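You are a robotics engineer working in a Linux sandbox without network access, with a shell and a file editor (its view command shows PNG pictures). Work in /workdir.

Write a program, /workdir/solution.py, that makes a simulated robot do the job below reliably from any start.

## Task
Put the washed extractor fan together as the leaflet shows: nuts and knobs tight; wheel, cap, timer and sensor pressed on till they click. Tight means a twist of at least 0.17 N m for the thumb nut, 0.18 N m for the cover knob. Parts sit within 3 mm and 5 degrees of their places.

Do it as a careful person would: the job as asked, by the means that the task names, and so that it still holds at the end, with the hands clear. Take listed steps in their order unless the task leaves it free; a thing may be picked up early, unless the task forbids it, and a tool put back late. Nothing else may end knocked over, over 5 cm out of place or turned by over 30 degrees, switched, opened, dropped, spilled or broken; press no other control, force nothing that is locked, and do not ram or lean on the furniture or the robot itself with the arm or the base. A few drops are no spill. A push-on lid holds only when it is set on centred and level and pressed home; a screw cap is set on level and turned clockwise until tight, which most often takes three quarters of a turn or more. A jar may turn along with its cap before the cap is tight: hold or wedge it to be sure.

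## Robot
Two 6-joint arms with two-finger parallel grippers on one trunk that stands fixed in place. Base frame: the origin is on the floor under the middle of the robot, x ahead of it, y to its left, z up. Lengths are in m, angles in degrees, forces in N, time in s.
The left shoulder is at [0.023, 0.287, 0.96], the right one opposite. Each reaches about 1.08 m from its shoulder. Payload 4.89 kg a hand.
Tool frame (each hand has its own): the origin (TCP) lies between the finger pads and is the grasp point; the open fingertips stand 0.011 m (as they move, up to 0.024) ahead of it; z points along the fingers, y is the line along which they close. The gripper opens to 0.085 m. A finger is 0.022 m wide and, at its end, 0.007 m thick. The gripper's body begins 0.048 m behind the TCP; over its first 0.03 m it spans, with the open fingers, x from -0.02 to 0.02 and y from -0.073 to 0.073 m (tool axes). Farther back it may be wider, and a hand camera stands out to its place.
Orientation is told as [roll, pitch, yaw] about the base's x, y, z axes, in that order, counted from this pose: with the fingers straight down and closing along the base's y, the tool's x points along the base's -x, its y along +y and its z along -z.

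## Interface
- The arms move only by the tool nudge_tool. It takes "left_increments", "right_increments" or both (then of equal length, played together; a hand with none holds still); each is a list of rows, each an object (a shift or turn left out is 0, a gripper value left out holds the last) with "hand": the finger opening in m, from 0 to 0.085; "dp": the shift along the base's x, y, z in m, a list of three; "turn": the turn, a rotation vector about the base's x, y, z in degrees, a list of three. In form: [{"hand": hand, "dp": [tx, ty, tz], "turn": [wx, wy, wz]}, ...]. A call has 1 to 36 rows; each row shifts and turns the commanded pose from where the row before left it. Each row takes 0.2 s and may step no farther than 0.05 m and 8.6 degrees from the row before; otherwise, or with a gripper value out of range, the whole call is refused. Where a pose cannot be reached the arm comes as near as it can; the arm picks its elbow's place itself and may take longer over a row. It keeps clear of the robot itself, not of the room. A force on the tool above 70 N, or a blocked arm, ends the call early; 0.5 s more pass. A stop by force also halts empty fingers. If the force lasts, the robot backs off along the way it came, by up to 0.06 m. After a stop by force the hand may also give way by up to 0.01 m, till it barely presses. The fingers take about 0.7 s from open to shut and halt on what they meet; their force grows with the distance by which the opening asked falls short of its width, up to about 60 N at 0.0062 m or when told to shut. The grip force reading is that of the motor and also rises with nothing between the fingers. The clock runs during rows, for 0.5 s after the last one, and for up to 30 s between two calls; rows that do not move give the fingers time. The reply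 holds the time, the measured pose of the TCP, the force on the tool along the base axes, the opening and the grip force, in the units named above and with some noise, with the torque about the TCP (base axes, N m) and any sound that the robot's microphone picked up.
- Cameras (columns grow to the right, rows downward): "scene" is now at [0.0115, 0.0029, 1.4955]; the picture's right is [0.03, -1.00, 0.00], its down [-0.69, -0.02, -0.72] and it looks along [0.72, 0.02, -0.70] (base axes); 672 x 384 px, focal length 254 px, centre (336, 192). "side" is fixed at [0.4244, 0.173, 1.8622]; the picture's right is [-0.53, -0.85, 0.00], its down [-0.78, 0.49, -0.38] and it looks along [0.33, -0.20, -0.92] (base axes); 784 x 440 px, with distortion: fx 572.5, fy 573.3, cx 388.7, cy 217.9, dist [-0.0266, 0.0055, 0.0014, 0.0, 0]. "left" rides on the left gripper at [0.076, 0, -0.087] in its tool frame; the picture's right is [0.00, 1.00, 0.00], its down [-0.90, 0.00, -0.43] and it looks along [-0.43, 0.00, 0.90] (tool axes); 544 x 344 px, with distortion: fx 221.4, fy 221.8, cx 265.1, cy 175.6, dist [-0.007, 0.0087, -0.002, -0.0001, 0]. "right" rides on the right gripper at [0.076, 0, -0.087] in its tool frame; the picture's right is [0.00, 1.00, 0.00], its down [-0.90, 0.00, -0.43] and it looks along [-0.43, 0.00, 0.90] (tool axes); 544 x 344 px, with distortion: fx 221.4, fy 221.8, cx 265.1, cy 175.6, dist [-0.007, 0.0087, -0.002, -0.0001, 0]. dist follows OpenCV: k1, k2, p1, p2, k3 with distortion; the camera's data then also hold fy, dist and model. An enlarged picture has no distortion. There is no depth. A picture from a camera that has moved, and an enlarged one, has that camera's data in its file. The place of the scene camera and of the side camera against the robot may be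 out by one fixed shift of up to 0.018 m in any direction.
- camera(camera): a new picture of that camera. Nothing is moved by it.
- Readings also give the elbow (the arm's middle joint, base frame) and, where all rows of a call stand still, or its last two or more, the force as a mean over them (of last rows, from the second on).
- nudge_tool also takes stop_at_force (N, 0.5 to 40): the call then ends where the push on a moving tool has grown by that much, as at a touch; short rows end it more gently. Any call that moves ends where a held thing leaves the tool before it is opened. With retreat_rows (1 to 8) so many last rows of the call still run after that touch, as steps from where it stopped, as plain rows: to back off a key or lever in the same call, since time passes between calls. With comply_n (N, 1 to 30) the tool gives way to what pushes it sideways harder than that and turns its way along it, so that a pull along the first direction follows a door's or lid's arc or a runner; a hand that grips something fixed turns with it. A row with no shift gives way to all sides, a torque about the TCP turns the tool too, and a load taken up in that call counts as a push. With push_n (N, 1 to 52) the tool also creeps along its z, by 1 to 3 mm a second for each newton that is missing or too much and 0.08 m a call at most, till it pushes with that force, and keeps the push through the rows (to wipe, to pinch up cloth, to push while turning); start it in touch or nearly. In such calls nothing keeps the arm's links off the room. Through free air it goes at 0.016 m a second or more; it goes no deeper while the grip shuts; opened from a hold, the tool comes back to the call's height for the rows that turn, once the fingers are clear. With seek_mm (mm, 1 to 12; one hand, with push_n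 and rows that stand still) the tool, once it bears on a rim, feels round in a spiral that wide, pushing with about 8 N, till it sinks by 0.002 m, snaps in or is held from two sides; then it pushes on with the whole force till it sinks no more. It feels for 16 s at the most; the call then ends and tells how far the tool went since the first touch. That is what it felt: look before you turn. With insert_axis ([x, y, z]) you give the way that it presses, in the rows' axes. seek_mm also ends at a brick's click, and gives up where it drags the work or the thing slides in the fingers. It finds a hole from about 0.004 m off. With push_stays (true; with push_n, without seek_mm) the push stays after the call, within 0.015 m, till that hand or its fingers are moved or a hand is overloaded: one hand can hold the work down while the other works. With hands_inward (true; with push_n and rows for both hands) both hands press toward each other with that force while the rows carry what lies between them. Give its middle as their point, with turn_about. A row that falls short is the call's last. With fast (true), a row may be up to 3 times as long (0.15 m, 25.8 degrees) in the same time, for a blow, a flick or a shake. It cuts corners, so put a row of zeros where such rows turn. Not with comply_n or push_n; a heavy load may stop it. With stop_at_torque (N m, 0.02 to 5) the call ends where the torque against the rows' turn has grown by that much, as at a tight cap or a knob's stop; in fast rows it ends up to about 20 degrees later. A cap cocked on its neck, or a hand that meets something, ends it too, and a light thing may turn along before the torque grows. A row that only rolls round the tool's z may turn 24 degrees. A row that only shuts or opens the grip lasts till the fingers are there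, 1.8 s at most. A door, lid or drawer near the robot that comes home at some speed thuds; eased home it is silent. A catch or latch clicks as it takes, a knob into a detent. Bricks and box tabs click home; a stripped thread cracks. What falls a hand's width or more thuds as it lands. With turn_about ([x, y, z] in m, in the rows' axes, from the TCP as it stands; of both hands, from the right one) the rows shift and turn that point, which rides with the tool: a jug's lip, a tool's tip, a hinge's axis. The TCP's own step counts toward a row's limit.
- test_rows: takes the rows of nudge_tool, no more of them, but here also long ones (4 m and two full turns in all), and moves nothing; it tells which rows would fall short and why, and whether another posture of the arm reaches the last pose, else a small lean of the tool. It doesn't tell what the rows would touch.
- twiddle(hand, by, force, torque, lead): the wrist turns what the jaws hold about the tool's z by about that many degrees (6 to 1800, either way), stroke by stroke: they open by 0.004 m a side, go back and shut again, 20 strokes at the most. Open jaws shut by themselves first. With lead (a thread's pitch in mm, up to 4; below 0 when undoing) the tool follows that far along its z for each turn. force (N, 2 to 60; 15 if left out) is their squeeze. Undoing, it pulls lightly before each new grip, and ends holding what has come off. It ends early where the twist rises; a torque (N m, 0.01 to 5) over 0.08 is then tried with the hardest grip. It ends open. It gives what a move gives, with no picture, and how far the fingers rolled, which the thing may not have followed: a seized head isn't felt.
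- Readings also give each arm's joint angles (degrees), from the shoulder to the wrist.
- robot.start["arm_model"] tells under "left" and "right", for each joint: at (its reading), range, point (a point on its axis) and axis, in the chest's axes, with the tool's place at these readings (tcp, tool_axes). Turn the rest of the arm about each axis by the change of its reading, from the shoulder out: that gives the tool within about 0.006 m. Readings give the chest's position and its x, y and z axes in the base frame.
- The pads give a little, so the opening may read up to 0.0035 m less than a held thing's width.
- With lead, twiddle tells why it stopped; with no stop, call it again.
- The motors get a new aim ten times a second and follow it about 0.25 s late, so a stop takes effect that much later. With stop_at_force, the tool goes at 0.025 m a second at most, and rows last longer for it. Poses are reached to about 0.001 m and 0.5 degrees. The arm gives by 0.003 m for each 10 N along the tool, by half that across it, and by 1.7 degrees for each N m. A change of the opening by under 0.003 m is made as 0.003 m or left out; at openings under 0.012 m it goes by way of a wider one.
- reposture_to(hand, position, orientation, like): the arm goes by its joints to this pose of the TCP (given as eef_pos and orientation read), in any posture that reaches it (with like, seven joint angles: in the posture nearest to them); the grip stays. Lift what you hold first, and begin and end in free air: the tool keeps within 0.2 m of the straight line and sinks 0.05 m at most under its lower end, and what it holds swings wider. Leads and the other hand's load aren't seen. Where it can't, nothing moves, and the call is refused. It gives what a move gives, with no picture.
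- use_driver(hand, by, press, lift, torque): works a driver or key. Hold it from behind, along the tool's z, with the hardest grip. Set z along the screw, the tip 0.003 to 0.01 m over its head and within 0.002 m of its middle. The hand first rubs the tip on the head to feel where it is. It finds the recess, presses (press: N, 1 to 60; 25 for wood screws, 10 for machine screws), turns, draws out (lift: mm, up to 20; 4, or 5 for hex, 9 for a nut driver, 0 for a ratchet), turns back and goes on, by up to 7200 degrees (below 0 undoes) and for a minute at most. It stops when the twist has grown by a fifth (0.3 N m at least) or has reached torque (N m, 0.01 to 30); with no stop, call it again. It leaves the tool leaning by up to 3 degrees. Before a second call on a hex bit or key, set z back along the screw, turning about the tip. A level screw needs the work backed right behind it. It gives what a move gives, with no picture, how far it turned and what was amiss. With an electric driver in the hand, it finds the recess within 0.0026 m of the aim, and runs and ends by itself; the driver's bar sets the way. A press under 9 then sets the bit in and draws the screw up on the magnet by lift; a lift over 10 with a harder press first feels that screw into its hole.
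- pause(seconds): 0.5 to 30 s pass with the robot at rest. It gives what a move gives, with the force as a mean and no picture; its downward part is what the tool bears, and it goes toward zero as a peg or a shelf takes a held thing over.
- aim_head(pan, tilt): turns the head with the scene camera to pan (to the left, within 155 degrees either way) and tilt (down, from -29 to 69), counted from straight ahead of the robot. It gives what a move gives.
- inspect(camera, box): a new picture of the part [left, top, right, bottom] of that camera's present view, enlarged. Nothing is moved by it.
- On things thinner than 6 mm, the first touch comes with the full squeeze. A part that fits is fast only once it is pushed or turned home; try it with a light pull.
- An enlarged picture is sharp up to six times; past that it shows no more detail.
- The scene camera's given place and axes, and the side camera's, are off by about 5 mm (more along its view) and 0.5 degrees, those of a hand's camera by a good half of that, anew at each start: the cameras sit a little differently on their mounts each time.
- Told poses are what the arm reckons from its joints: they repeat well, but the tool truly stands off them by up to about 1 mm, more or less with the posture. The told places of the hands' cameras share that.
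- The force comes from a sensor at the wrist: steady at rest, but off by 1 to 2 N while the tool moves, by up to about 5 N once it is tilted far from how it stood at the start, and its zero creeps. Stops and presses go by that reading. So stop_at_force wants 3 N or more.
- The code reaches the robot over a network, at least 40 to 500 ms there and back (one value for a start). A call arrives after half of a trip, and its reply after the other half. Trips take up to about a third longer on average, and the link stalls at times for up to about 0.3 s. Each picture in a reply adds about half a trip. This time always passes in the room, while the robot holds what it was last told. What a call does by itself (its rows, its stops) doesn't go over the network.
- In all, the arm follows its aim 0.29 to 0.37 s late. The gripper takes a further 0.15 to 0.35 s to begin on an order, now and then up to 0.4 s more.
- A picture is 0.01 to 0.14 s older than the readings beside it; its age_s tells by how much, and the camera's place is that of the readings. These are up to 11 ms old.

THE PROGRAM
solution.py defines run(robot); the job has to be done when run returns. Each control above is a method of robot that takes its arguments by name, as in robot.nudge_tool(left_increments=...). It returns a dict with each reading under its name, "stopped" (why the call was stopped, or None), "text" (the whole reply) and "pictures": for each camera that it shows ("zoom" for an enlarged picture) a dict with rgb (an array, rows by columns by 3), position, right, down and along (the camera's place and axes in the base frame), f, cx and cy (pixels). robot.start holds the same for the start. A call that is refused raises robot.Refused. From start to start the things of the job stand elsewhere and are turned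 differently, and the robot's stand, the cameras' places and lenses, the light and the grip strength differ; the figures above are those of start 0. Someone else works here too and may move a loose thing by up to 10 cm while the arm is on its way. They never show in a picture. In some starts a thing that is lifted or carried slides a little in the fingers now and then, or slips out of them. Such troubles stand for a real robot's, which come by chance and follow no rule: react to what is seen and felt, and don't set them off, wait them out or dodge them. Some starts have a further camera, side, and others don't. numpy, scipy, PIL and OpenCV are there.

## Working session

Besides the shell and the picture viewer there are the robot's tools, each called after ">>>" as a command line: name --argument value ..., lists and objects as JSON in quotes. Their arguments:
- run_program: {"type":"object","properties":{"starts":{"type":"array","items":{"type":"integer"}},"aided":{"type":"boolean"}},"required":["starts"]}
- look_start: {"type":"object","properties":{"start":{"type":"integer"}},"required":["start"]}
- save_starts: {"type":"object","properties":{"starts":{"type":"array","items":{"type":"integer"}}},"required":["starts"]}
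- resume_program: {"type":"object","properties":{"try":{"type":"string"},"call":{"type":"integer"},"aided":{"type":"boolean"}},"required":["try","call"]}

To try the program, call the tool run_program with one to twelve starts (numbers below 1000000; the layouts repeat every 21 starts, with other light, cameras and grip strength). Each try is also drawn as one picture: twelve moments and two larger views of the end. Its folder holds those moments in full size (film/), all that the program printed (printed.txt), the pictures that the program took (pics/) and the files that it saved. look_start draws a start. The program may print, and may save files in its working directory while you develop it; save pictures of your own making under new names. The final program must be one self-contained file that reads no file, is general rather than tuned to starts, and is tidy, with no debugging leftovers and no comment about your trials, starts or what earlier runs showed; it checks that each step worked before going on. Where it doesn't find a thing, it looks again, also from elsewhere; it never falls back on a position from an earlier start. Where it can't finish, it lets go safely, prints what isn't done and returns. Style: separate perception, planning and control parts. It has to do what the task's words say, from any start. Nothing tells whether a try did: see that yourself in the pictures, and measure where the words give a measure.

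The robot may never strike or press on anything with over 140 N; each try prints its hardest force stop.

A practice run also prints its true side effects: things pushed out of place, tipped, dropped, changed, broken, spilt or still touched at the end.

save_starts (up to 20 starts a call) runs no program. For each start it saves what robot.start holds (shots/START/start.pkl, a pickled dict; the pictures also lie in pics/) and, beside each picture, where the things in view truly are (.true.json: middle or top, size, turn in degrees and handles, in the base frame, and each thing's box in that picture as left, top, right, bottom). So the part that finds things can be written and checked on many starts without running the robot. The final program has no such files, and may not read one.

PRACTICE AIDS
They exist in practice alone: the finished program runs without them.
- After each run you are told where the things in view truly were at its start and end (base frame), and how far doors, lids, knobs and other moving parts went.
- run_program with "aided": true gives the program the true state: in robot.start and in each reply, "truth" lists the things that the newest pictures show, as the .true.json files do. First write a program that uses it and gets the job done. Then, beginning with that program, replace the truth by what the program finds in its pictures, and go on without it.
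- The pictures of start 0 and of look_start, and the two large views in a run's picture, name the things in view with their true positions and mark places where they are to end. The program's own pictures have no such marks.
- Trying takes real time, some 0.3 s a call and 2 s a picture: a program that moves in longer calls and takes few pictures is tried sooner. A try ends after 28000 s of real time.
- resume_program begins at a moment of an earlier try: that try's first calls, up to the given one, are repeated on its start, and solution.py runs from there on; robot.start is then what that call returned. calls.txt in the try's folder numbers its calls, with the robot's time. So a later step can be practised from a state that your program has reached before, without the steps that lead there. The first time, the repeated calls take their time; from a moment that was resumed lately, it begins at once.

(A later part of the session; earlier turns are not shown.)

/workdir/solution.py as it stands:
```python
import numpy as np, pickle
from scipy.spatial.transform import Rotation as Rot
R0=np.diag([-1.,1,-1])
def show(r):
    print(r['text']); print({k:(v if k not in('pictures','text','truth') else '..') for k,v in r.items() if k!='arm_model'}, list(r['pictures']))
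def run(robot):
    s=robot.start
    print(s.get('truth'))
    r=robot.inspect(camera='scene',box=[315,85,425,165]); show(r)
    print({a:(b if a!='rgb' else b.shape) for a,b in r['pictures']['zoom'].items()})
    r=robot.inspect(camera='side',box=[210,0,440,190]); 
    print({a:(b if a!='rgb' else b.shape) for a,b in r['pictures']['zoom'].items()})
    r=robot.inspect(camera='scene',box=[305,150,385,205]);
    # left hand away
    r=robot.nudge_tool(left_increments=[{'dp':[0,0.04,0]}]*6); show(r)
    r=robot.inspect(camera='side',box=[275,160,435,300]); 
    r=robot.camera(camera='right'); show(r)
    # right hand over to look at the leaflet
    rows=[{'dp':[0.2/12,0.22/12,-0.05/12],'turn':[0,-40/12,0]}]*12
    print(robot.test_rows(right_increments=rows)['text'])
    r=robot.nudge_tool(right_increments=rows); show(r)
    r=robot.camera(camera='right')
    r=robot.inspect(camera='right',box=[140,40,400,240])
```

```bash
cd /workdir; ls -R runs/002_start0; cat runs/002_start0/calls.txt; head -c 5000 runs/002_start0/printed.txt
```

```text
runs/002_start0:
calls.txt
film
film.png
pics
printed.txt
solution.py

runs/002_start0/film:
00_0s.png
01_0s.png
02_0s.png
03_7s.png
04_7s.png
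05_7s.png
06_7s.png
07_7s.png
08_7s.png
09_8s.png
10_8s.png
11_8s.png

runs/002_start0/pics:
000_left.json
000_left.png
000_right.json
000_right.png
000_scene.json
000_scene.png
000_side.json
000_side.png
001_zoom.json
001_zoom.png
002_zoom.json
002_zoom.png
003_zoom.json
003_zoom.png
005_zoom.json
005_zoom.png
006_right.json
006_right.png
010_right.json
010_right.png
011_zoom.json
011_zoom.png
1 0.1 s inspect
2 0.5 s inspect
3 0.9 s inspect
4 3.0 s nudge_tool
5 3.2 s inspect
6 3.8 s camera
7 4.0 s test_rows
8 7.3 s nudge_tool
9 7.5 s camera
10 7.8 s inspect
[{'name': 'fan motor', 'centre': [0.851, -0.19, 0.784], 'size': [0.048, 0.106, 0.088], 'yaw': -162.0, 'tilt': 0, 'foot_top_z': [0.74, 0.828]}, {'name': 'filter cassette', 'centre': [0.786, -0.395, 0.765], 'size': [0.014, 0.06, 0.05], 'yaw': -123.0, 'tilt': 0, 'foot_top_z': [0.74, 0.79]}, {'name': 'fan cover', 'centre': [0.875, 0.325, 0.798], 'size': [0.224, 0.164, 0.117], 'yaw': 43.0, 'tilt': 0, 'foot_top_z': [0.74, 0.857]}, {'name': 'thumb nut', 'centre': [0.777, -0.188, 0.746], 'size': [0.025, 0.025, 0.013], 'yaw': 57.0, 'tilt': 0, 'foot_top_z': [0.74, 0.753]}, {'name': 'thumb nut', 'centre': [0.909, -0.283, 0.746], 'size': [0.025, 0.025, 0.013], 'yaw': -103.0, 'tilt': 0, 'foot_top_z': [0.74, 0.753]}, {'name': 'blower wheel', 'centre': [0.651, -0.225, 0.756], 'size': [0.092, 0.092, 0.032], 'yaw': 5.0, 'tilt': 0, 'foot_top_z': [0.74, 0.772]}, {'name': 'shaft cap', 'centre': [0.809, -0.313, 0.746], 'size': [0.018, 0.018, 0.012], 'yaw': -147.0, 'tilt': 0, 'foot_top_z': [0.74, 0.752]}, {'name': 'timer module', 'centre': [0.662, -0.13, 0.753], 'size': [0.036, 0.026, 0.034], 'yaw': 66.0, 'tilt': 90, 'foot_top_z': [0.74, 0.766]}, {'name': 'humidity sensor', 'centre': [0.669, -0.359, 0.749], 'size': [0.018, 0.018, 0.034],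 'yaw': 5.0, 'tilt': 90, 'foot_top_z': [0.74, 0.758]}, {'name': 'cover knob', 'centre': [0.688, 0.341, 0.75], 'size': [0.03, 0.03, 0.02], 'yaw': -52.0, 'tilt': 0, 'foot_top_z': [0.74, 0.76]}, {'name': 'cover knob', 'centre': [0.703, 0.245, 0.75], 'size': [0.03, 0.03, 0.02], 'yaw': 160.0, 'tilt': 0, 'foot_top_z': [0.74, 0.76]}]
4.80 times; it has an f, cx and cy of its own
{'stopped': None, 'text': '..', '4.80 times; it has an f, cx and cy of its own': '', 'truth': '..', 'pictures': '..'} ['zoom']
{'position': array([0.0115, 0.0029, 1.4955]), 'right': array([ 0.0306, -0.9995,  0.    ]), 'down': array([-0.6948, -0.0212, -0.7189]), 'along': array([ 0.7185,  0.022 , -0.6951]), 'f': 1219.6, 'cx': 172.8, 'cy': 513.6, 'age_s': 0.05, 'rgb': (384, 672, 3)}
{'position': array([0.4244, 0.173 , 1.8622]), 'right': array([-0.5274, -0.8496,  0.    ]), 'down': array([-0.7842,  0.4868, -0.3848]), 'along': array([ 0.3269, -0.203 , -0.923 ]), 'f': 1325.3, 'cx': 540.6, 'cy': 507.8, 'age_s': 0.118, 'rgb': (443, 784, 3)}
clock: 3.0
left_eef_pos: [0.54, 0.388, 1.0863]
left_orientation: [-0.2, 0.0, 0.0]
left_force: [0.4, -0.5, -1.7]
left_wrist_torque: [0.08, 0.04, 0.0]
left_finger_gap: 0.0851
left_gripper_force: 0.1
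left_joint angles: [-12.5, -3.5, 0.0, 101.7, 98.2, 89.8, -12.5]
left_elbow: [0.036, 0.4081, 1.384]
right_eef_pos: [0.5845, -0.271, 1.0842]
right_orientation: [0.0, 0.0, 0.0]
right_force: [0.0, 0.0, -0.2]
right_wrist_torque: [0.0, -0.01, 0.0]
right_finger_gap: 0.0851
right_gripper_force: 0.0
right_joint angles: [1.6, 5.4, 0.0, 92.9, 98.4, 90.0, 1.6]
right_elbow: [0.1, -0.4119, 1.383]
left joints allow a turn about the tool's z of: [160.0, -180.0]
chest position: [-0.0, 0.0001, 0.9599]
chest axes: [[1.0, 0.0001, 0.0], [-0.0001, 1.0, 0.0], [0.0, 0.0, 1.0]]
head pan, tilt: [1.8, 44.0]
{'stopped': None, 'text': '..', 'clock': 3.0, 'left_eef_pos': [0.54, 0.388, 1.0863], 'left_orientation': [-0.2, 0.0, 0.0], 'left_force': [0.4, -0.5, -1.7], 'left_wrist_torque': [0.08, 0.04, 0.0], 'left_finger_gap': 0.0851, 'left_gripper_force': 0.1, 'left_joint angles': [-12.5, -3.5, 0.0, 101.7, 98.2, 89.8, -12.5], 'left_elbow': [0.036, 0.4081, 1.384], 'right_eef_pos': [0.5845, -0.271, 1.0842], 'right_orientation': [0.0, 0.0, 0.0], 'right_force': [0.0, 0.0, -0.2], 'right_wrist_torque': [0.0, -0.01, 0.0], 'right_finger_gap': 0.0851, 'right_gripper_force': 0.0, 'right_joint angles': [1.6, 5.4, 0.0, 92.9, 98.4, 90.0, 1.6], 'right_elbow': [0.1, -0.4119, 1.383], "left joints allow a turn about the tool's z of": [160.0, -180.0], 'chest position': [-0.0, 0.0001, 0.9599], 'chest axes': [[1.0, 0.0001, 0.0], [-0.0001, 1.0, 0.0], [0.0, 0.0, 1.0]], 'head pan, tilt': [1.8, 44.0], 'truth': '..', 'pictures': '..'} []
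taken
{'stopped': None, 'text': '..', 'taken': '', 'truth': '..', 'pictures': '..'} ['right']
every row is in reach
clock: 7.3
left_eef_pos: [0.5401, 0.3882, 1.0862]
left_orientation: [0.0, 0.0, 0.0]
left_force: [0.7, -0.8, -1.9]
left_wrist_torque: [0.14, 0.09, 0.01]
left_finger_gap: 0.0851
left_gripper_force: 0.1
left_joint angles: [-12.4, -3.5, 0.0, 101.7, 98.2, 90.0, -12.4]
left_elbow: [0.036, 0.4081, 1.384]
right_eef_pos: [0.7847, -0.051, 1.0339]
right_orientation: [-0.1, -39.8, 0.0]
right_force: [-1.1, 0.8, 0.5]
right_wrist_torque: [-0.05, -0.07, -0.15]
right_finger_gap: 0.0851
right_gripper_force: 0.1
right_joint angles: [21.5, 32.5, 0.0, 81.5, 151.8, 103.7, 16.9]
right_elbow: [0.27, -0.3302, 1.3179]
right joints allow a turn about the tool's z of: [150.0, -190.0]
chest position: [-0.0, 0.0001, 0.9599]
chest axes: [[1.0, 0.0001, 0.0], [-0.0001, 1.0, -0.0001], [0.0, 0.0001, 1.0]]
head pan, tilt: [1.8, 44.0]
{'stopped': None, 'text': '..', 'clock': 7.3, 'left_eef_pos': [0.5401, 0.3882, 1.0862], 'left_orientation': [0.0, 0.0, 0.0]
```

View /workdir/runs/002_start0/pics/001_zoom.png

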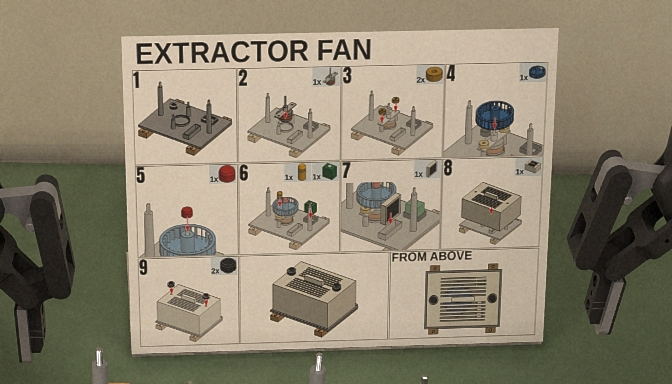

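View /workdir/runs/002_start0/pics/003_zoom.png

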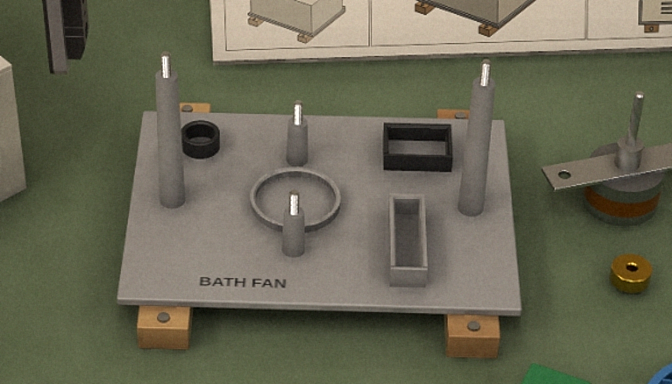

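View /workdir/runs/002_start0/pics/005_zoom.png

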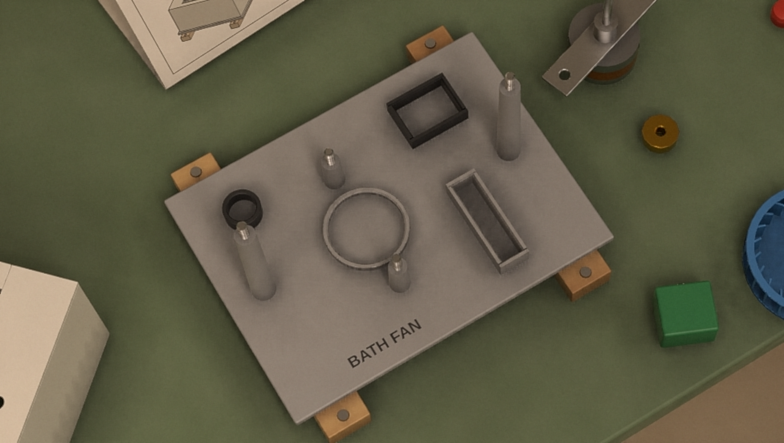

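View /workdir/runs/002_start0/pics/010_right.png

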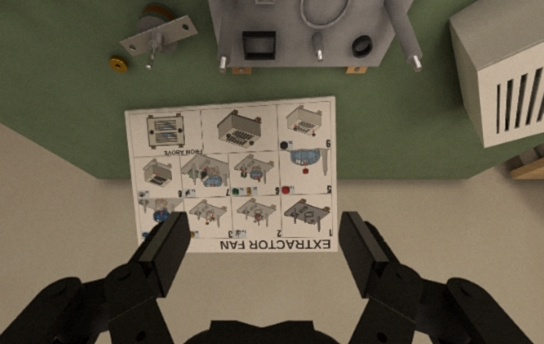

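```bash
mkdir -p /workdir/dev; cd /workdir/dev; cat > xlib.py <<'E'
import numpy as np, pickle, math, time
from scipy.spatial.transform import Rotation as Rot
R0=np.diag([-1.,1,-1])
def rz(a): return Rot.from_euler('z',a,degrees=True).as_matrix()
def ry(a): return Rot.from_euler('y',a,degrees=True).as_matrix()
def rx(a): return Rot.from_euler('x',a,degrees=True).as_matrix()
def ori(yaw=0,pitch=0,roll=0): return rz(yaw)@ry(pitch)@rx(roll)@R0
CAM=np.array([0.076,0,-0.087]); CAL=np.array([-0.4302,0,0.9027])
class X:
    def __init__(s,robot):
        s.r=robot; s.st=dict(robot.start); s.log=[]
    def up(s,r):
        s.st.update({k:v for k,v in r.items()}); return r
    def pos(s,h): return np.array(s.st[h+'_eef_pos'])
    def rot(s,h): return Rot.from_euler('xyz',s.st[h+'_orientation'],degrees=True).as_matrix()@R0
    def brief(s,h,tag=''):
        t=s.st
        print(tag,'t',t['clock'],h,t[h+'_eef_pos'],t[h+'_orientation'],'F',t[h+'_force'],'T',t[h+'_wrist_torque'],'gap',t[h+'_finger_gap'],t[h+'_gripper_force'],'stop:',t.get('stopped'), '|',[l for l in t['text'].split('\n') if not l.startswith(('left_','right_','chest','head','clock','left joints','right joints'))])
    def go(s,h,p=None,R=None,hand=None,step=0.04,ang=8,yaw=None,hold=1,**kw):
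        p0,Ra=s.pos(h),s.rot(h)
        p=p0 if p is None else np.array(p,float); R=Ra if R is None else R
        rv=Rot.from_matrix(R@Ra.T).as_rotvec(degrees=True)
        n=int(max(1,math.ceil(np.linalg.norm(p-p0)/step),math.ceil(np.linalg.norm(rv)/ang)))
        rows=[{'dp':((p-p0)/n).tolist(),'turn':(rv/n).tolist()} for _ in range(n)]+[{} for _ in range(hold)]
        if hand is not None: rows[0]['hand']=hand
        for i in range(0,len(rows),36):
            r=s.up(s.r.nudge_tool(**{h+'_increments':rows[i:i+36]},**kw))
            if r['stopped']: break
        return r
    def rows(s,h,rows,**kw): return s.up(s.r.nudge_tool(**{h+'_increments':rows},**kw))
    def proj(s,h,P):
        R=s.rot(h); c=s.pos(h)+R@CAM; d=R.T@(np.array(P)-c)
        al=d@CAL; return 265.1+221.4*d[1]/al,175.6+221.8*(d@np.array([-0.9027,0,-0.4302]))/al,al
    def zoom(s,h,P,half,tag=''):
        u,v,al=s.proj(h,P); k=max(221.4*half/al,344/12)
        box=[u-k*544/344,v-k,u+k*544/344,v+k]
        box=[int(max(0,box[0])),int(max(0,box[1])),int(min(544,box[2])),int(min(344,box[3]))]
        r=s.r.inspect(camera=h,box=box)
        pic=r['pictures']['zoom']; s.log.append(dict(pic=pic,pos=s.pos(h),rot=s.rot(h),hand=h,tag=tag,box=box,truth=r.get('truth')))
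        return pic
    def snap(s,h,tag=''):
        r=s.r.camera(camera=h); pic=r['pictures'][h]
        s.log.append(dict(pic=pic,pos=s.pos(h),rot=s.rot(h),hand=h,tag=tag,truth=r.get('truth'))); return pic
    def view(s,h,P,yaw,pitch,dist,off=0):
        """camera at dist from P, P seen 'off' degrees above the picture's middle"""
        R=ori(yaw,pitch); d=R@ry(off)@CAL
        return np.array(P)-dist*d-R@CAM,R
    def save(s): pickle.dump(s.log,open('log.pkl','wb'))
    def truth(s,name): return [t for t in s.r.start['truth'] if t['name']==name]
E
cat > e1.py <<'E'
def run(robot):
    x=X(robot)
    for b in ([340,97,364,120],[362,97,386,120],[384,97,412,120],[340,117,386,138],[384,117,412,138],[325,135,415,160]):
        robot.inspect(camera='scene',box=b)
    x.go('left',[0.54,0.42,1.1])
    h='right'
    x.go(h,[0.7,-0.1,1.05],ori(0,-20))
    L=np.array([1.097,-0.123,0.873])
    x.go(h,[0.95,-0.11,0.93],ori(-5,-45))
    x.brief(h)
    x.snap(h)
    for b in ([60,20,280,160],[260,20,480,160],[60,110,280,250],[260,110,480,250]):
        robot.inspect(camera=h,box=b)
    x.go(h,[0.8,-0.11,0.98],ori(0,0))
    for name,half in (('fan motor',0.06),('thumb nut',0.02),('shaft cap',0.02),('filter cassette',0.045),('humidity sensor',0.025),('blower wheel',0.055),('timer module',0.03)):
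        t=x.truth(name)[0]; P=t['centre']
        for yaw,pitch,off in ((0,0,20),(100,-15,5),(-100,-15,5)):
            p,R=x.view(h,P,yaw,pitch,0.2,off)
            p=p; 
            if abs(yaw)>50: x.go(h,None,ori(0,0))
            x.go(h,p,R); x.brief(h,name)
            x.zoom(h,P,half,name)
        x.go(h,x.pos(h)+[0,0,0.04],ori(0,0))
    x.save()
E
cat xlib.py e1.py > ../solution.py
```

```text
(no output)
```

>>> run_program --starts '[0]' --aided true

```text
start 0: the program ran to its end; ended at 142 s after 78 calls; force stops 0; side effects: none; picture: runs/003_start0/film.png
truly, at the start (base frame, m): fan motor middle [0.851, -0.19, 0.784], turned -162.0 degrees; filter cassette middle [0.786, -0.395, 0.765], turned -123.0 degrees; fan cover middle [0.875, 0.325, 0.798], turned 43.0 degrees; thumb nut middle [0.777, -0.188, 0.746], turned 57.0 degrees; thumb nut middle [0.909, -0.283, 0.746], turned -103.0 degrees; blower wheel middle [0.651, -0.225, 0.756], turned 5.0 degrees; shaft cap middle [0.809, -0.313, 0.746], turned -147.0 degrees; timer module middle [0.662, -0.13, 0.753], turned 66.0 degrees; humidity sensor middle [0.669, -0.359, 0.749], turned 5.0 degrees; cover knob middle [0.688, 0.341, 0.75], turned -52.0 degrees; cover knob middle [0.703, 0.245, 0.75], turned 160.0 degrees
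truly, at the end (base frame, m): fan motor middle [0.851, -0.19, 0.784], turned -162.0 degrees; filter cassette middle [0.786, -0.395, 0.765], turned -123.0 degrees; fan cover middle [0.875, 0.325, 0.798], turned 43.0 degrees; thumb nut middle [0.777, -0.188, 0.746], turned 57.0 degrees; thumb nut middle [0.909, -0.283, 0.746], turned -103.0 degrees; blower wheel middle [0.651, -0.225, 0.756], turned 5.0 degrees; shaft cap middle [0.809, -0.313, 0.746], turned -147.0 degrees; timer module middle [0.662, -0.13, 0.753], turned 66.0 degrees; humidity sensor middle [0.669, -0.359, 0.749], turned 5.0 degrees; cover knob middle [0.688, 0.341, 0.75], turned -52.0 degrees; cover knob middle [0.703, 0.245, 0.75], turned 160.0 degrees; leaflet middle [1.097, -0.123, 0.873], turned -85.0 degrees
2] gap 0.0851 0.0 stop: None | []
thumb nut t 37.8 right [0.7803, -0.2078, 0.8444] [0.3, -14.8, 100.1] F [-0.1, -0.2, -0.2] T [0.05, -0.01, -0.01] gap 0.0851 0.1 stop: None | []
thumb nut t 45.5 right [0.7805, -0.1673, 0.845] [-0.1, -14.9, -100.2] F [0.0, -0.2, -0.1] T [0.01, -0.01, 0.01] gap 0.0851 0.1 stop: None | []
shaft cap t 51.5 right [0.8658, -0.3139, 0.8584] [0.0, -0.1, 0.1] F [-0.4, -0.1, -0.2] T [0.01, -0.04, 0.0] gap 0.0851 0.1 stop: None | []
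shaft cap t 56.7 right [0.8121, -0.3328, 0.8436] [-0.1, -14.8, 100.0] F [0.5, -0.2, 0.0] T [0.06, 0.08, 0.02] gap 0.0851 0.1 stop: None | []
shaft cap t 64.3 right [0.8124, -0.2936, 0.8433] [-0.1, -14.9, -100.1] F [-0.8, -0.4, 0.3] T [0.05, -0.12, 0.04] gap 0.0851 0.0 stop: None | []
filter cassette t 69.9 right [0.8423, -0.3958, 0.8771] [0.1, 0.0, 0.0] F [-0.3, 0.1, 0.2] T [-0.02, -0.04, 0.01] gap 0.0851 0.0 stop: None | []
filter cassette t 75.1 right [0.7892, -0.4152, 0.8639] [-0.3, -14.8, 100.1] F [-0.2, -0.4, -0.1] T [0.08, -0.03, -0.01] gap 0.0851 0.0 stop: None | []
filter cassette t 82.7 right [0.7894, -0.3748, 0.8644] [-0.2, -15.1, -100.0] F [-0.3, 0.5, 0.0] T [-0.08, -0.03, 0.02] gap 0.0851 0.0 stop: None | []
humidity sensor t 88.1 right [0.7259, -0.3596, 0.8614] [-0.1, 0.2, 0.3] F [0.3, -0.2, 0.4] T [0.03, 0.04, 0.02] gap 0.0851 0.0 stop: None | []
humidity sensor t 93.2 right [0.6724, -0.3783, 0.8471] [-0.3, -14.9, 100.3] F [-0.6, -0.3, -0.2] T [0.07, -0.08, -0.02] gap 0.0851 0.1 stop: None | []
humidity sensor t 100.8 right [0.6728, -0.34, 0.847] [0.3, -14.9, -100.0] F [-0.3, 0.2, -0.2] T [-0.03, -0.03, 0.03] gap 0.0851 0.0 stop: None | []
blower wheel t 106.6 right [0.7075, -0.2244, 0.8679] [0.2, 0.0, 0.0] F [-0.4, -0.2, 0.4] T [0.03, -0.06, 0.0] gap 0.0851 0.1 stop: None | []
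blower wheel t 111.8 right [0.6544, -0.2438, 0.8556] [-0.1, -15.1, 99.8] F [-0.4, 0.1, 0.3] T [0.01, -0.06, 0.0] gap 0.0851 0.0 stop: None | []
blower wheel t 119.3 right [0.6537, -0.2054, 0.8537] [0.0, -15.1, -99.9] F [-0.3, 0.3, -0.2] T [-0.07, -0.04, 0.04] gap 0.0851 0.0 stop: None | []
timer module t 124.9 right [0.7187, -0.1303, 0.8649] [0.0, 0.1, 0.0] F [-0.8, -0.7, -0.1] T [0.09, -0.12, 0.02] gap 0.0851 0.1 stop: None | []
timer module t 130.1 right [0.6657, -0.1496, 0.8519] [0.1, -15.0, 100.0] F [-0.2, 0.3, -0.2] T [-0.03, -0.03, -0.01] gap 0.0851 0.0 stop: None | []
timer module t 137.7 right [0.6655, -0.1107, 0.8526] [-0.1, -15.3, -99.9] F [0.3, 0.2, 0.4] T [-0.02, 0.04, 0.01] gap 0.0851 0.1 stop: None | []
```

```bash
cd /workdir; ls runs/003_start0 runs/003_start0/pics | tr '\n' ' '; cat > dev/mont.py <<'E'
import sys,cv2,numpy as np
def mont(files,out,cols=3,w=None,rot=False):
    ims=[cv2.imread(f) if isinstance(f,str) else f for f in files]
    if rot: ims=[cv2.rotate(i,cv2.ROTATE_180) for i in ims]
    w=w or max(i.shape[1] for i in ims); 
    ims=[cv2.resize(i,(w,int(i.shape[0]*w/i.shape[1])),interpolation=cv2.INTER_AREA if i.shape[1]>w else cv2.INTER_CUBIC) for i in ims]
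    h=max(i.shape[0] for i in ims)
    ims=[cv2.copyMakeBorder(i,0,h-i.shape[0],0,0,cv2.BORDER_CONSTANT) for i in ims]
    while len(ims)%cols: ims.append(np.zeros_like(ims[0]))
    cv2.imwrite(out,np.vstack([np.hstack(ims[i:i+cols]) for i in range(0,len(ims),cols)]))
if __name__=='__main__':
    mont(sys.argv[4:],sys.argv[1],int(sys.argv[2]),abs(int(sys.argv[3])) or None,int(sys.argv[3])<0)
E
cd runs/003_start0/pics; Z=($(ls *zoom.png)); python3 /workdir/dev/mont.py /tmp/a.jpg 2 -800 ${Z[@]:6:4}; python3 /workdir/dev/mont.py /tmp/b.jpg 3 -544 ${Z[@]:10:9};python3 /workdir/dev/mont.py /tmp/c.jpg 3 -544 ${Z[@]:19:12}
```

```text
runs/003_start0: calls.txt film film.png log.pkl pics printed.txt solution.py  runs/003_start0/pics: 000_left.json 000_left.png 000_right.json 000_right.png 000_scene.json 000_scene.png 000_side.json 000_side.png 001_zoom.json 001_zoom.png 002_zoom.json 002_zoom.png 003_zoom.json 003_zoom.png 004_zoom.json 004_zoom.png 005_zoom.json 005_zoom.png 006_zoom.json 006_zoom.png 011_right.json 011_right.png 012_zoom.json 012_zoom.png 013_zoom.json 013_zoom.png 014_zoom.json 014_zoom.png 015_zoom.json 015_zoom.png 019_zoom.json 019_zoom.png 023_zoom.json 023_zoom.png 027_zoom.json 027_zoom.png 031_zoom.json 031_zoom.png 035_zoom.json 035_zoom.png 039_zoom.json 039_zoom.png 043_zoom.json 043_zoom.png 047_zoom.json 047_zoom.png 051_zoom.json 051_zoom.png 055_zoom.json 055_zoom.png 059_zoom.json 059_zoom.png 063_zoom.json 063_zoom.png 067_zoom.json 067_zoom.png 071_zoom.json 071_zoom.png 075_zoom.json 075_zoom.png 079_zoom.json 079_zoom.png 082_zoom.json 082_zoom.png 086_zoom.json 086_zoom.png 090_zoom.json 090_zoom.png 094_zoom.json 094_zoom.png 098_zoom.json 098_zoom.png 
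```

View /tmp/a.jpg

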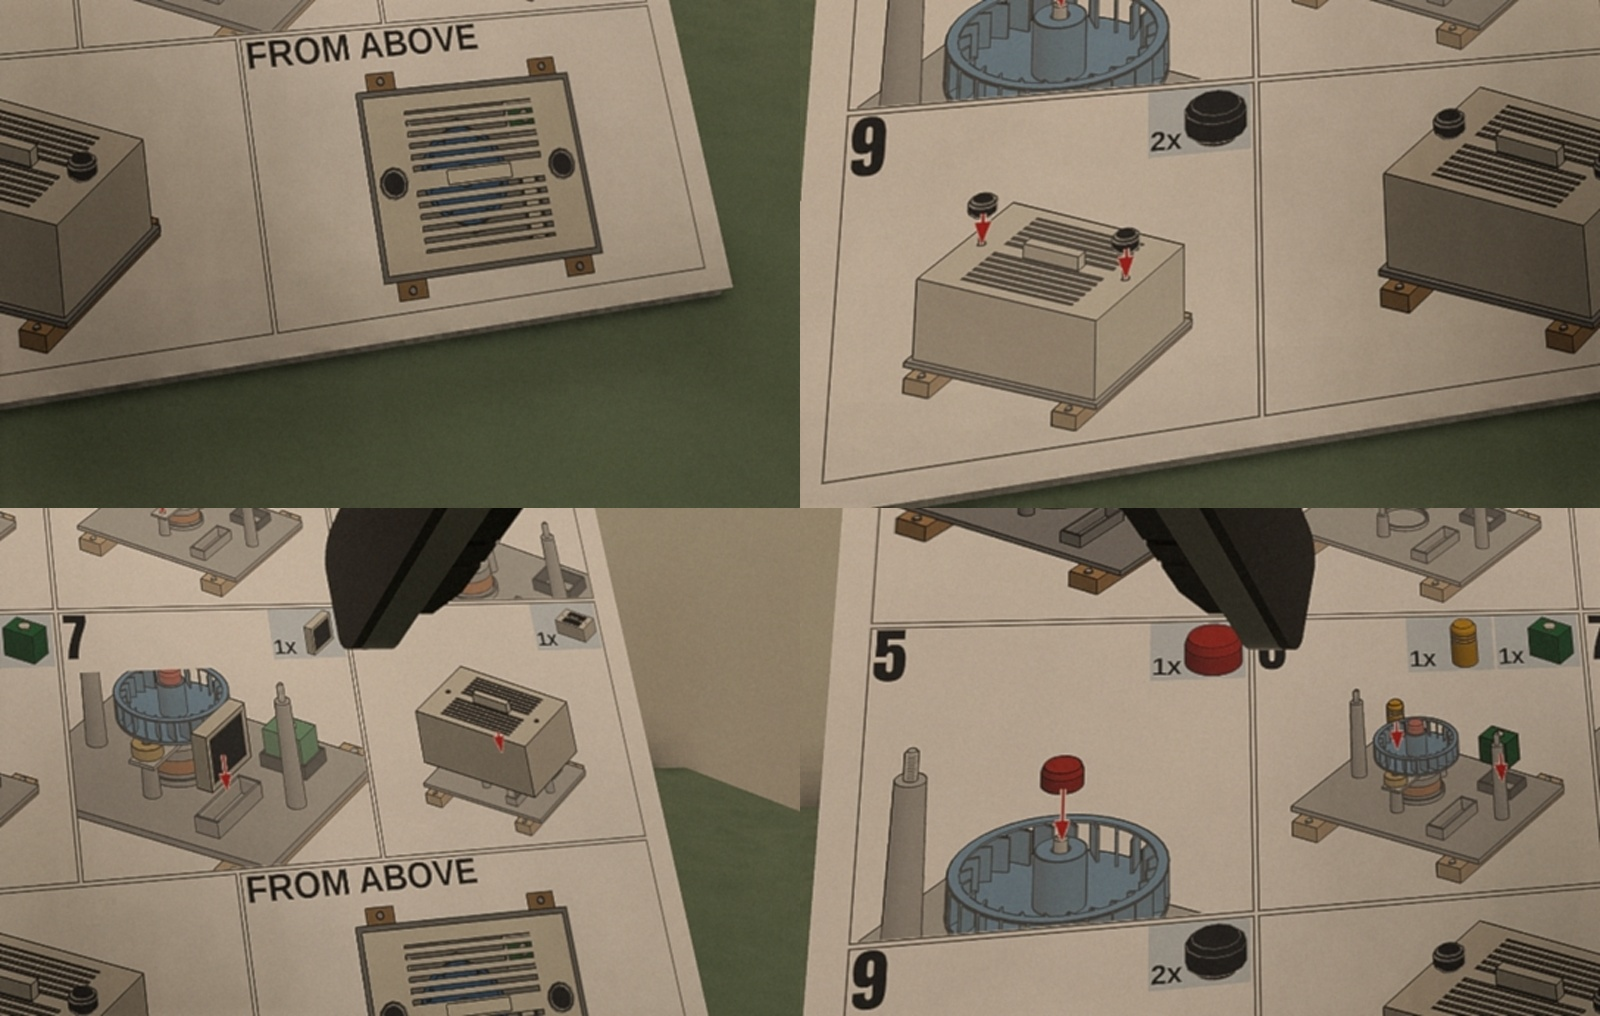

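View /tmp/b.jpg

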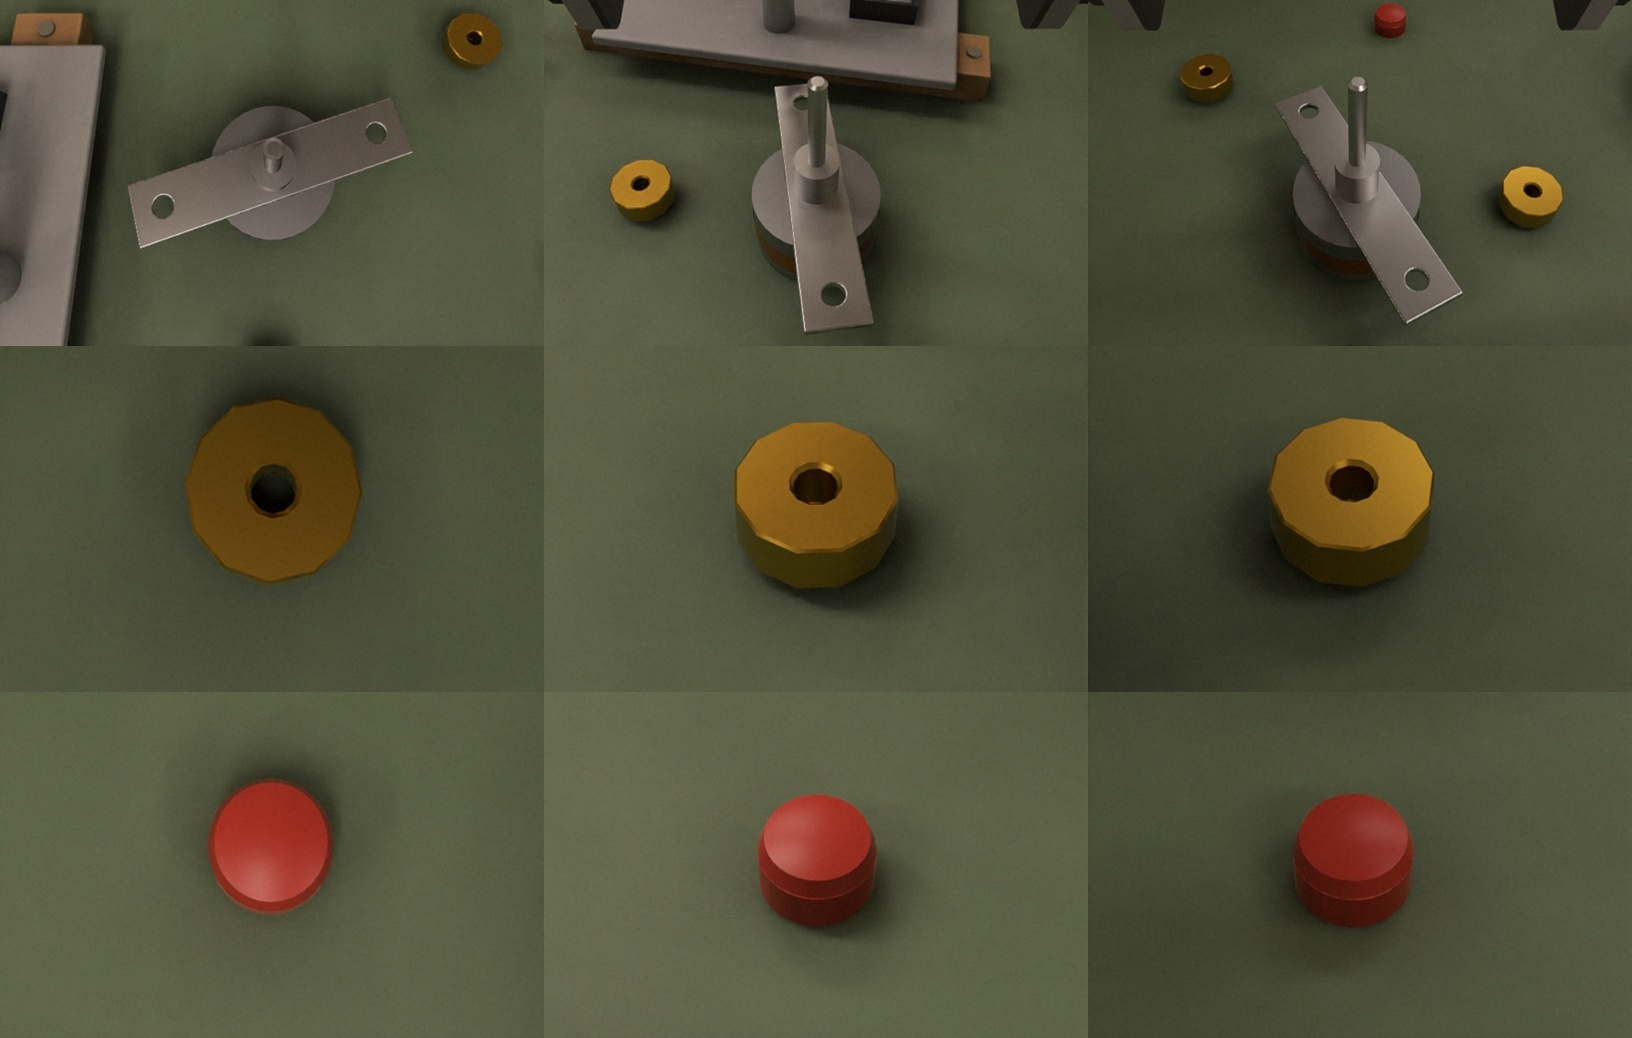

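View /tmp/c.jpg

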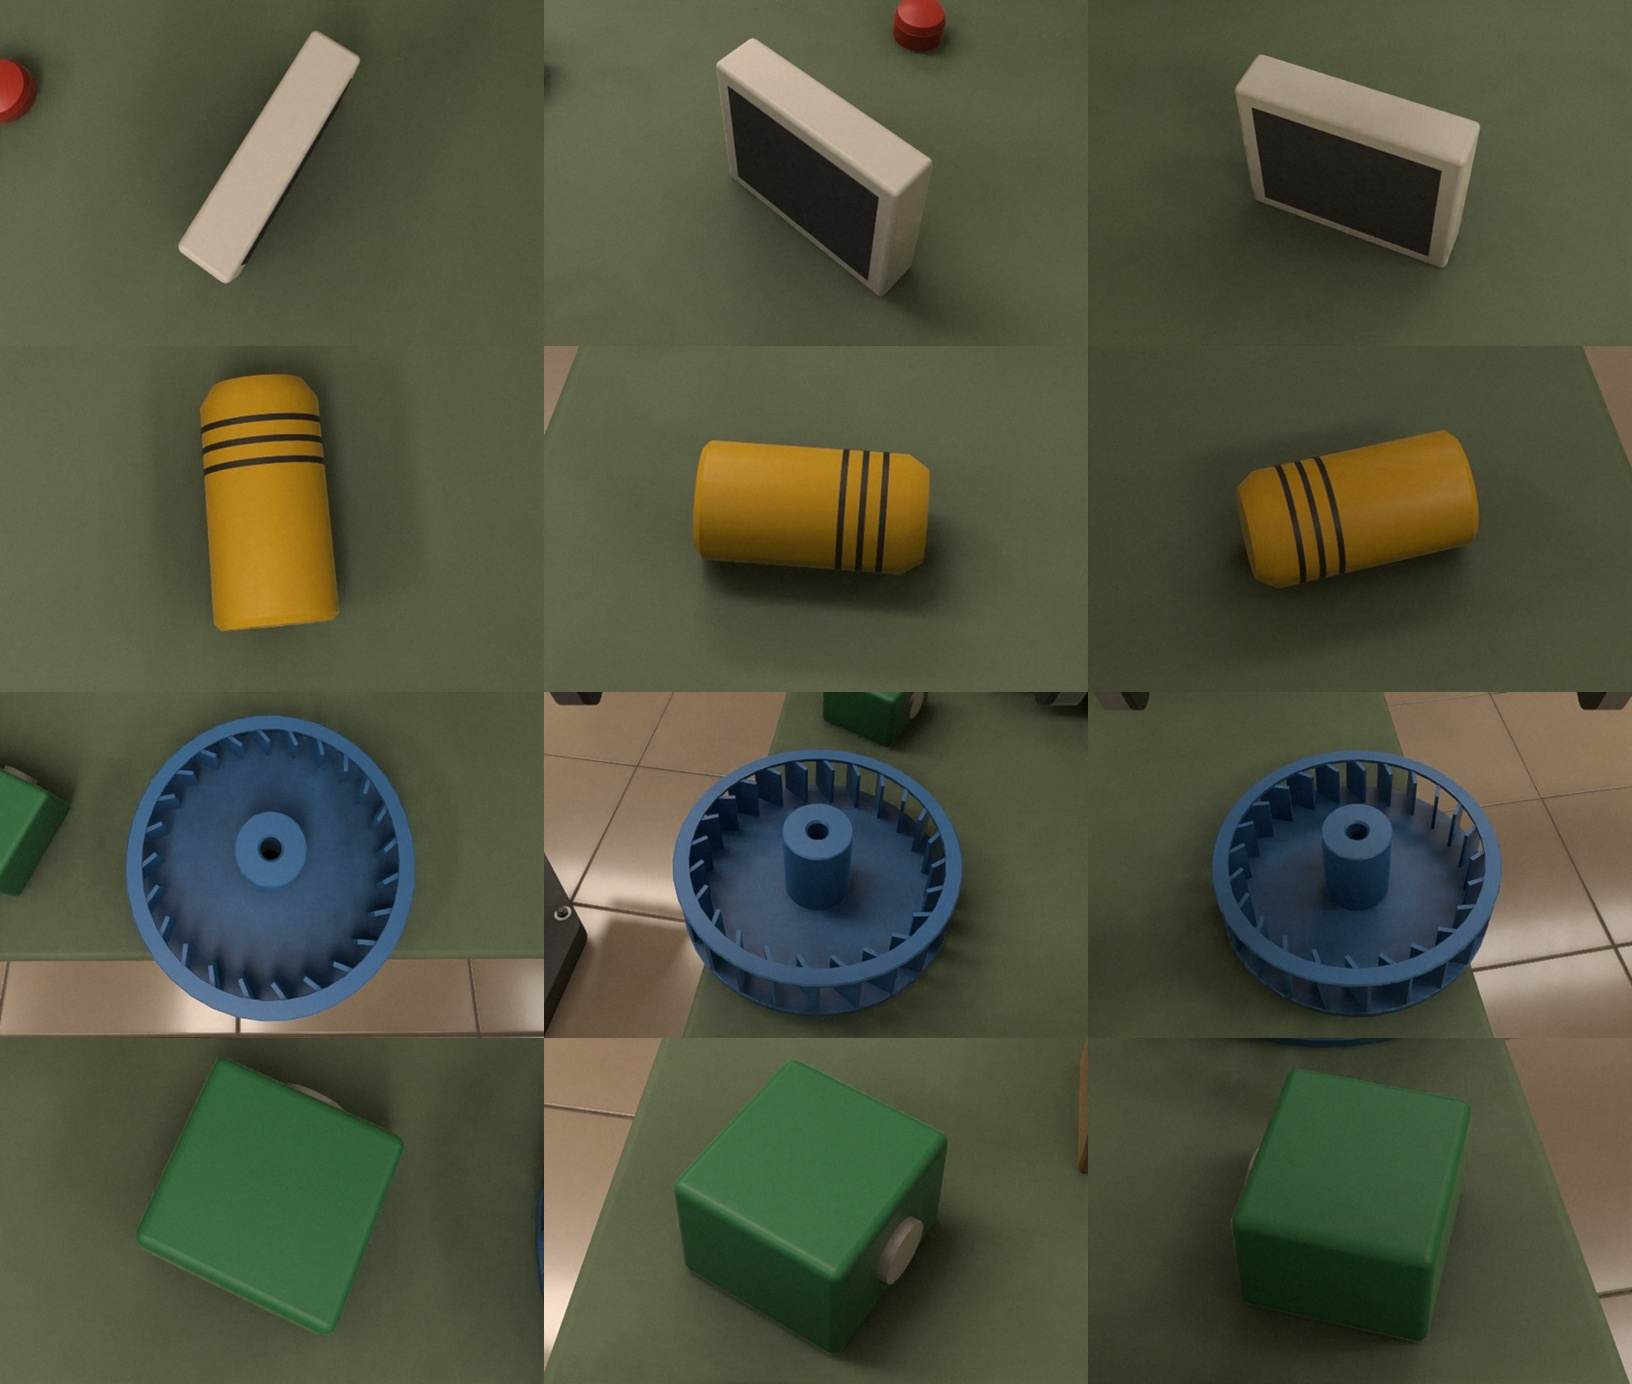

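```bash
cd /workdir/dev; cat > e2.py <<'E'
def run(robot):
    x=X(robot)
    x.go('left',[0.54,0.42,1.1])
    h='right'
    x.go(h,[0.7,-0.1,1.05],ori(0,-20))
    x.go(h,[0.97,-0.11,1.03],ori(-5,-50))
    x.snap(h)
    for b in ([90,70,280,190],[260,70,450,190]):
        robot.inspect(camera=h,box=b)
    x.go(h,[0.75,-0.05,0.98],ori(0,0))
    P=[0.772,0.0,0.77]
    for hh,views in (('right',((0,0,15,0.26),(-60,0,10,0.26),(-120,0,15,0.26),(0,-20,0,0.26),(60,0,10,0.26),(120,0,10,0.26),(170,-10,10,0.26))),('left',((0,0,15,0.26),(60,0,10,0.26),(120,0,15,0.26),(0,-20,0,0.26),(-60,0,10,0.26),(-120,0,10,0.26),(-170,-10,10,0.26)))):
        h=hh
        for yaw,pitch,off,d in views:
            p,R=x.view(h,P,yaw,pitch,d,off)
            x.go(h,p,R,hold=3); x.brief(h,'plate')
            x.zoom(h,P,0.12,'plate')
            for dP in ((0.04,0.06,0),(0.04,-0.06,0),(-0.04,0.06,0),(-0.04,-0.06,0)):
                x.zoom(h,np.array(P)+dP,0.05,'plate')
        x.go(h,x.pos(h)+[0,0,0.08],ori(90 if h=='right' else -90,0))
        x.go(h,[0.6,-0.35 if h=='right' else 0.3,1.0],ori(0,0))
    for name,half,d in (('cover knob',0.022,0.2),('fan cover',0.15,0.3)):
        t=x.truth(name)[0]; P=t['centre']
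        for yaw,pitch,off in ((0,0,20),(60,-15,5),(-60,-15,5),(0,-35,0)):
            p,R=x.view(h,P,yaw,pitch,d,off)
            if p[2]<0.9 and name=='fan cover': p[2]=0.9
            x.go(h,p,R,hold=3); x.brief(h,name)
            x.zoom(h,P,half,name)
        x.go(h,x.pos(h)+[0,0,0.14],ori(0,0))
    x.save()
E
cat xlib.py e2.py > ../solution.py
```

```text
(no output)
```

>>> run_program --starts '[0]' --aided true

```text
start 0: the program ran to its end; ended at 123 s after 113 calls; force stops 0; side effects: none; picture: runs/004_start0/film.png
truly, at the start (base frame, m): fan motor middle [0.851, -0.19, 0.784], turned -162.0 degrees; filter cassette middle [0.786, -0.395, 0.765], turned -123.0 degrees; fan cover middle [0.875, 0.325, 0.798], turned 43.0 degrees; thumb nut middle [0.777, -0.188, 0.746], turned 57.0 degrees; thumb nut middle [0.909, -0.283, 0.746], turned -103.0 degrees; blower wheel middle [0.651, -0.225, 0.756], turned 5.0 degrees; shaft cap middle [0.809, -0.313, 0.746], turned -147.0 degrees; timer module middle [0.662, -0.13, 0.753], turned 66.0 degrees; humidity sensor middle [0.669, -0.359, 0.749], turned 5.0 degrees; cover knob middle [0.688, 0.341, 0.75], turned -52.0 degrees; cover knob middle [0.703, 0.245, 0.75], turned 160.0 degrees
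truly, at the end (base frame, m): fan motor middle [0.851, -0.19, 0.784], turned -162.0 degrees; filter cassette middle [0.786, -0.395, 0.765], turned -123.0 degrees; fan cover middle [0.875, 0.325, 0.798], turned 43.0 degrees; thumb nut middle [0.777, -0.188, 0.746], turned 57.0 degrees; thumb nut middle [0.909, -0.283, 0.746], turned -103.0 degrees; blower wheel middle [0.651, -0.225, 0.756], turned 5.0 degrees; shaft cap middle [0.809, -0.313, 0.746], turned -147.0 degrees; timer module middle [0.662, -0.13, 0.753], turned 66.0 degrees; humidity sensor middle [0.669, -0.359, 0.749], turned 5.0 degrees; cover knob middle [0.688, 0.341, 0.75], turned -52.0 degrees; cover knob middle [0.703, 0.245, 0.75], turned 160.0 degrees
-0.05, 0.01, -0.06] gap 0.0851 0.0 stop: None | []
plate t 32.2 right [0.7757, 0.0059, 0.9334] [0.3, 0.3, 60.0] F [-0.5, 0.0, 0.4] T [-0.02, -0.05, 0.01] gap 0.0851 0.1 stop: None | []
plate t 36.6 right [0.7682, 0.0058, 0.9328] [-0.1, 0.0, 119.9] F [-0.1, -0.1, 0.2] T [0.02, -0.03, 0.01] gap 0.0851 0.0 stop: None | []
plate t 40.9 right [0.7937, -0.0037, 0.9323] [0.2, -10.1, 170.0] F [-0.6, -0.2, -0.2] T [0.02, -0.08, 0.01] gap 0.0851 0.0 stop: None | []
plate t 53.0 left [0.8009, 0.0001, 0.9383] [0.0, 0.0, 0.0] F [0.1, 0.2, -1.3] T [0.0, 0.01, -0.01] gap 0.0851 0.0 stop: None | []
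plate t 57.5 left [0.776, 0.0056, 0.9336] [0.0, 0.0, 60.0] F [1.2, 0.5, -1.2] T [-0.04, 0.18, 0.01] gap 0.0851 0.0 stop: None | []
plate t 62.0 left [0.7577, 0.0247, 0.938] [0.0, 0.1, 120.1] F [0.2, 0.0, -1.7] T [0.02, 0.03, -0.02] gap 0.0851 0.1 stop: None | []
plate t 68.1 left [0.6864, 0.001, 0.8972] [-0.2, -20.3, 0.0] F [1.6, -1.4, -1.5] T [0.24, 0.14, 0.09] gap 0.0851 0.0 stop: None | []
plate t 72.6 left [0.7755, -0.0055, 0.933] [0.0, 0.5, -60.2] F [-0.2, -0.9, -1.2] T [0.15, -0.02, 0.0] gap 0.0851 0.0 stop: None | []
plate t 77.0 left [0.7689, -0.0057, 0.9338] [0.1, -0.4, -120.0] F [-0.1, -1.0, -2.1] T [0.16, 0.0, 0.0] gap 0.0851 0.0 stop: None | []
plate t 81.2 left [0.7934, 0.004, 0.9327] [0.1, -10.1, -170.1] F [0.1, -0.1, -1.2] T [0.0, 0.07, 0.0] gap 0.0851 0.1 stop: None | []
cover knob t 92.0 left [0.7448, 0.3416, 0.8624] [-0.1, 0.1, 0.1] F [0.6, -0.1, -0.9] T [0.03, 0.09, 0.0] gap 0.0851 0.0 stop: None | []
cover knob t 95.3 left [0.6779, 0.3226, 0.8486] [0.2, -15.2, 60.1] F [0.7, -0.1, -2.0] T [0.11, 0.06, 0.03] gap 0.0851 0.1 stop: None | []
cover knob t 100.3 left [0.6779, 0.3582, 0.8484] [0.0, -14.4, -60.0] F [0.8, -1.2, -0.3] T [0.18, 0.11, 0.0] gap 0.0851 0.1 stop: None | []
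cover knob t 103.6 left [0.6254, 0.3416, 0.8215] [-0.1, -35.3, 0.1] F [1.5, -1.6, -0.9] T [0.23, 0.11, 0.14] gap 0.0851 0.0 stop: None | []
fan cover t 109.0 left [0.9223, 0.3252, 1.0093] [0.1, 0.0, -0.1] F [0.8, -0.6, -1.0] T [0.11, 0.12, 0.01] gap 0.0851 0.1 stop: None | []
fan cover t 112.4 left [0.8364, 0.2572, 0.978] [0.0, -15.1, 60.0] F [-0.1, 0.5, -1.7] T [0.03, -0.03, -0.01] gap 0.0851 0.0 stop: None | []
fan cover t 117.3 left [0.8359, 0.3929, 0.9781] [0.2, -14.8, -60.0] F [0.8, -1.0, -1.1] T [0.12, 0.09, 0.02] gap 0.0851 0.0 stop: None | []
fan cover t 120.6 left [0.7263, 0.3257, 0.9182] [-0.4, -35.1, 0.1] F [0.7, -2.0, -1.5] T [0.27, -0.04, 0.17] gap 0.0851 0.0 stop: None | []
```

```bash
cd /workdir/runs/004_start0/pics; Z=($(ls *zoom.png)); echo ${#Z[@]}; python3 /workdir/dev/mont.py /tmp/a.jpg 2 -800 ${Z[@]:0:2}; python3 /workdir/dev/mont.py /tmp/b.jpg 3 -544 ${Z[@]:2:5} ${Z[@]:17:4};python3 /workdir/dev/mont.py /tmp/c.jpg 3 -544 ${Z[@]:72:1}  ${Z[@]:74:2} ${Z[@]:76:1} ${Z[@]:78:2}
```

```text
80
```

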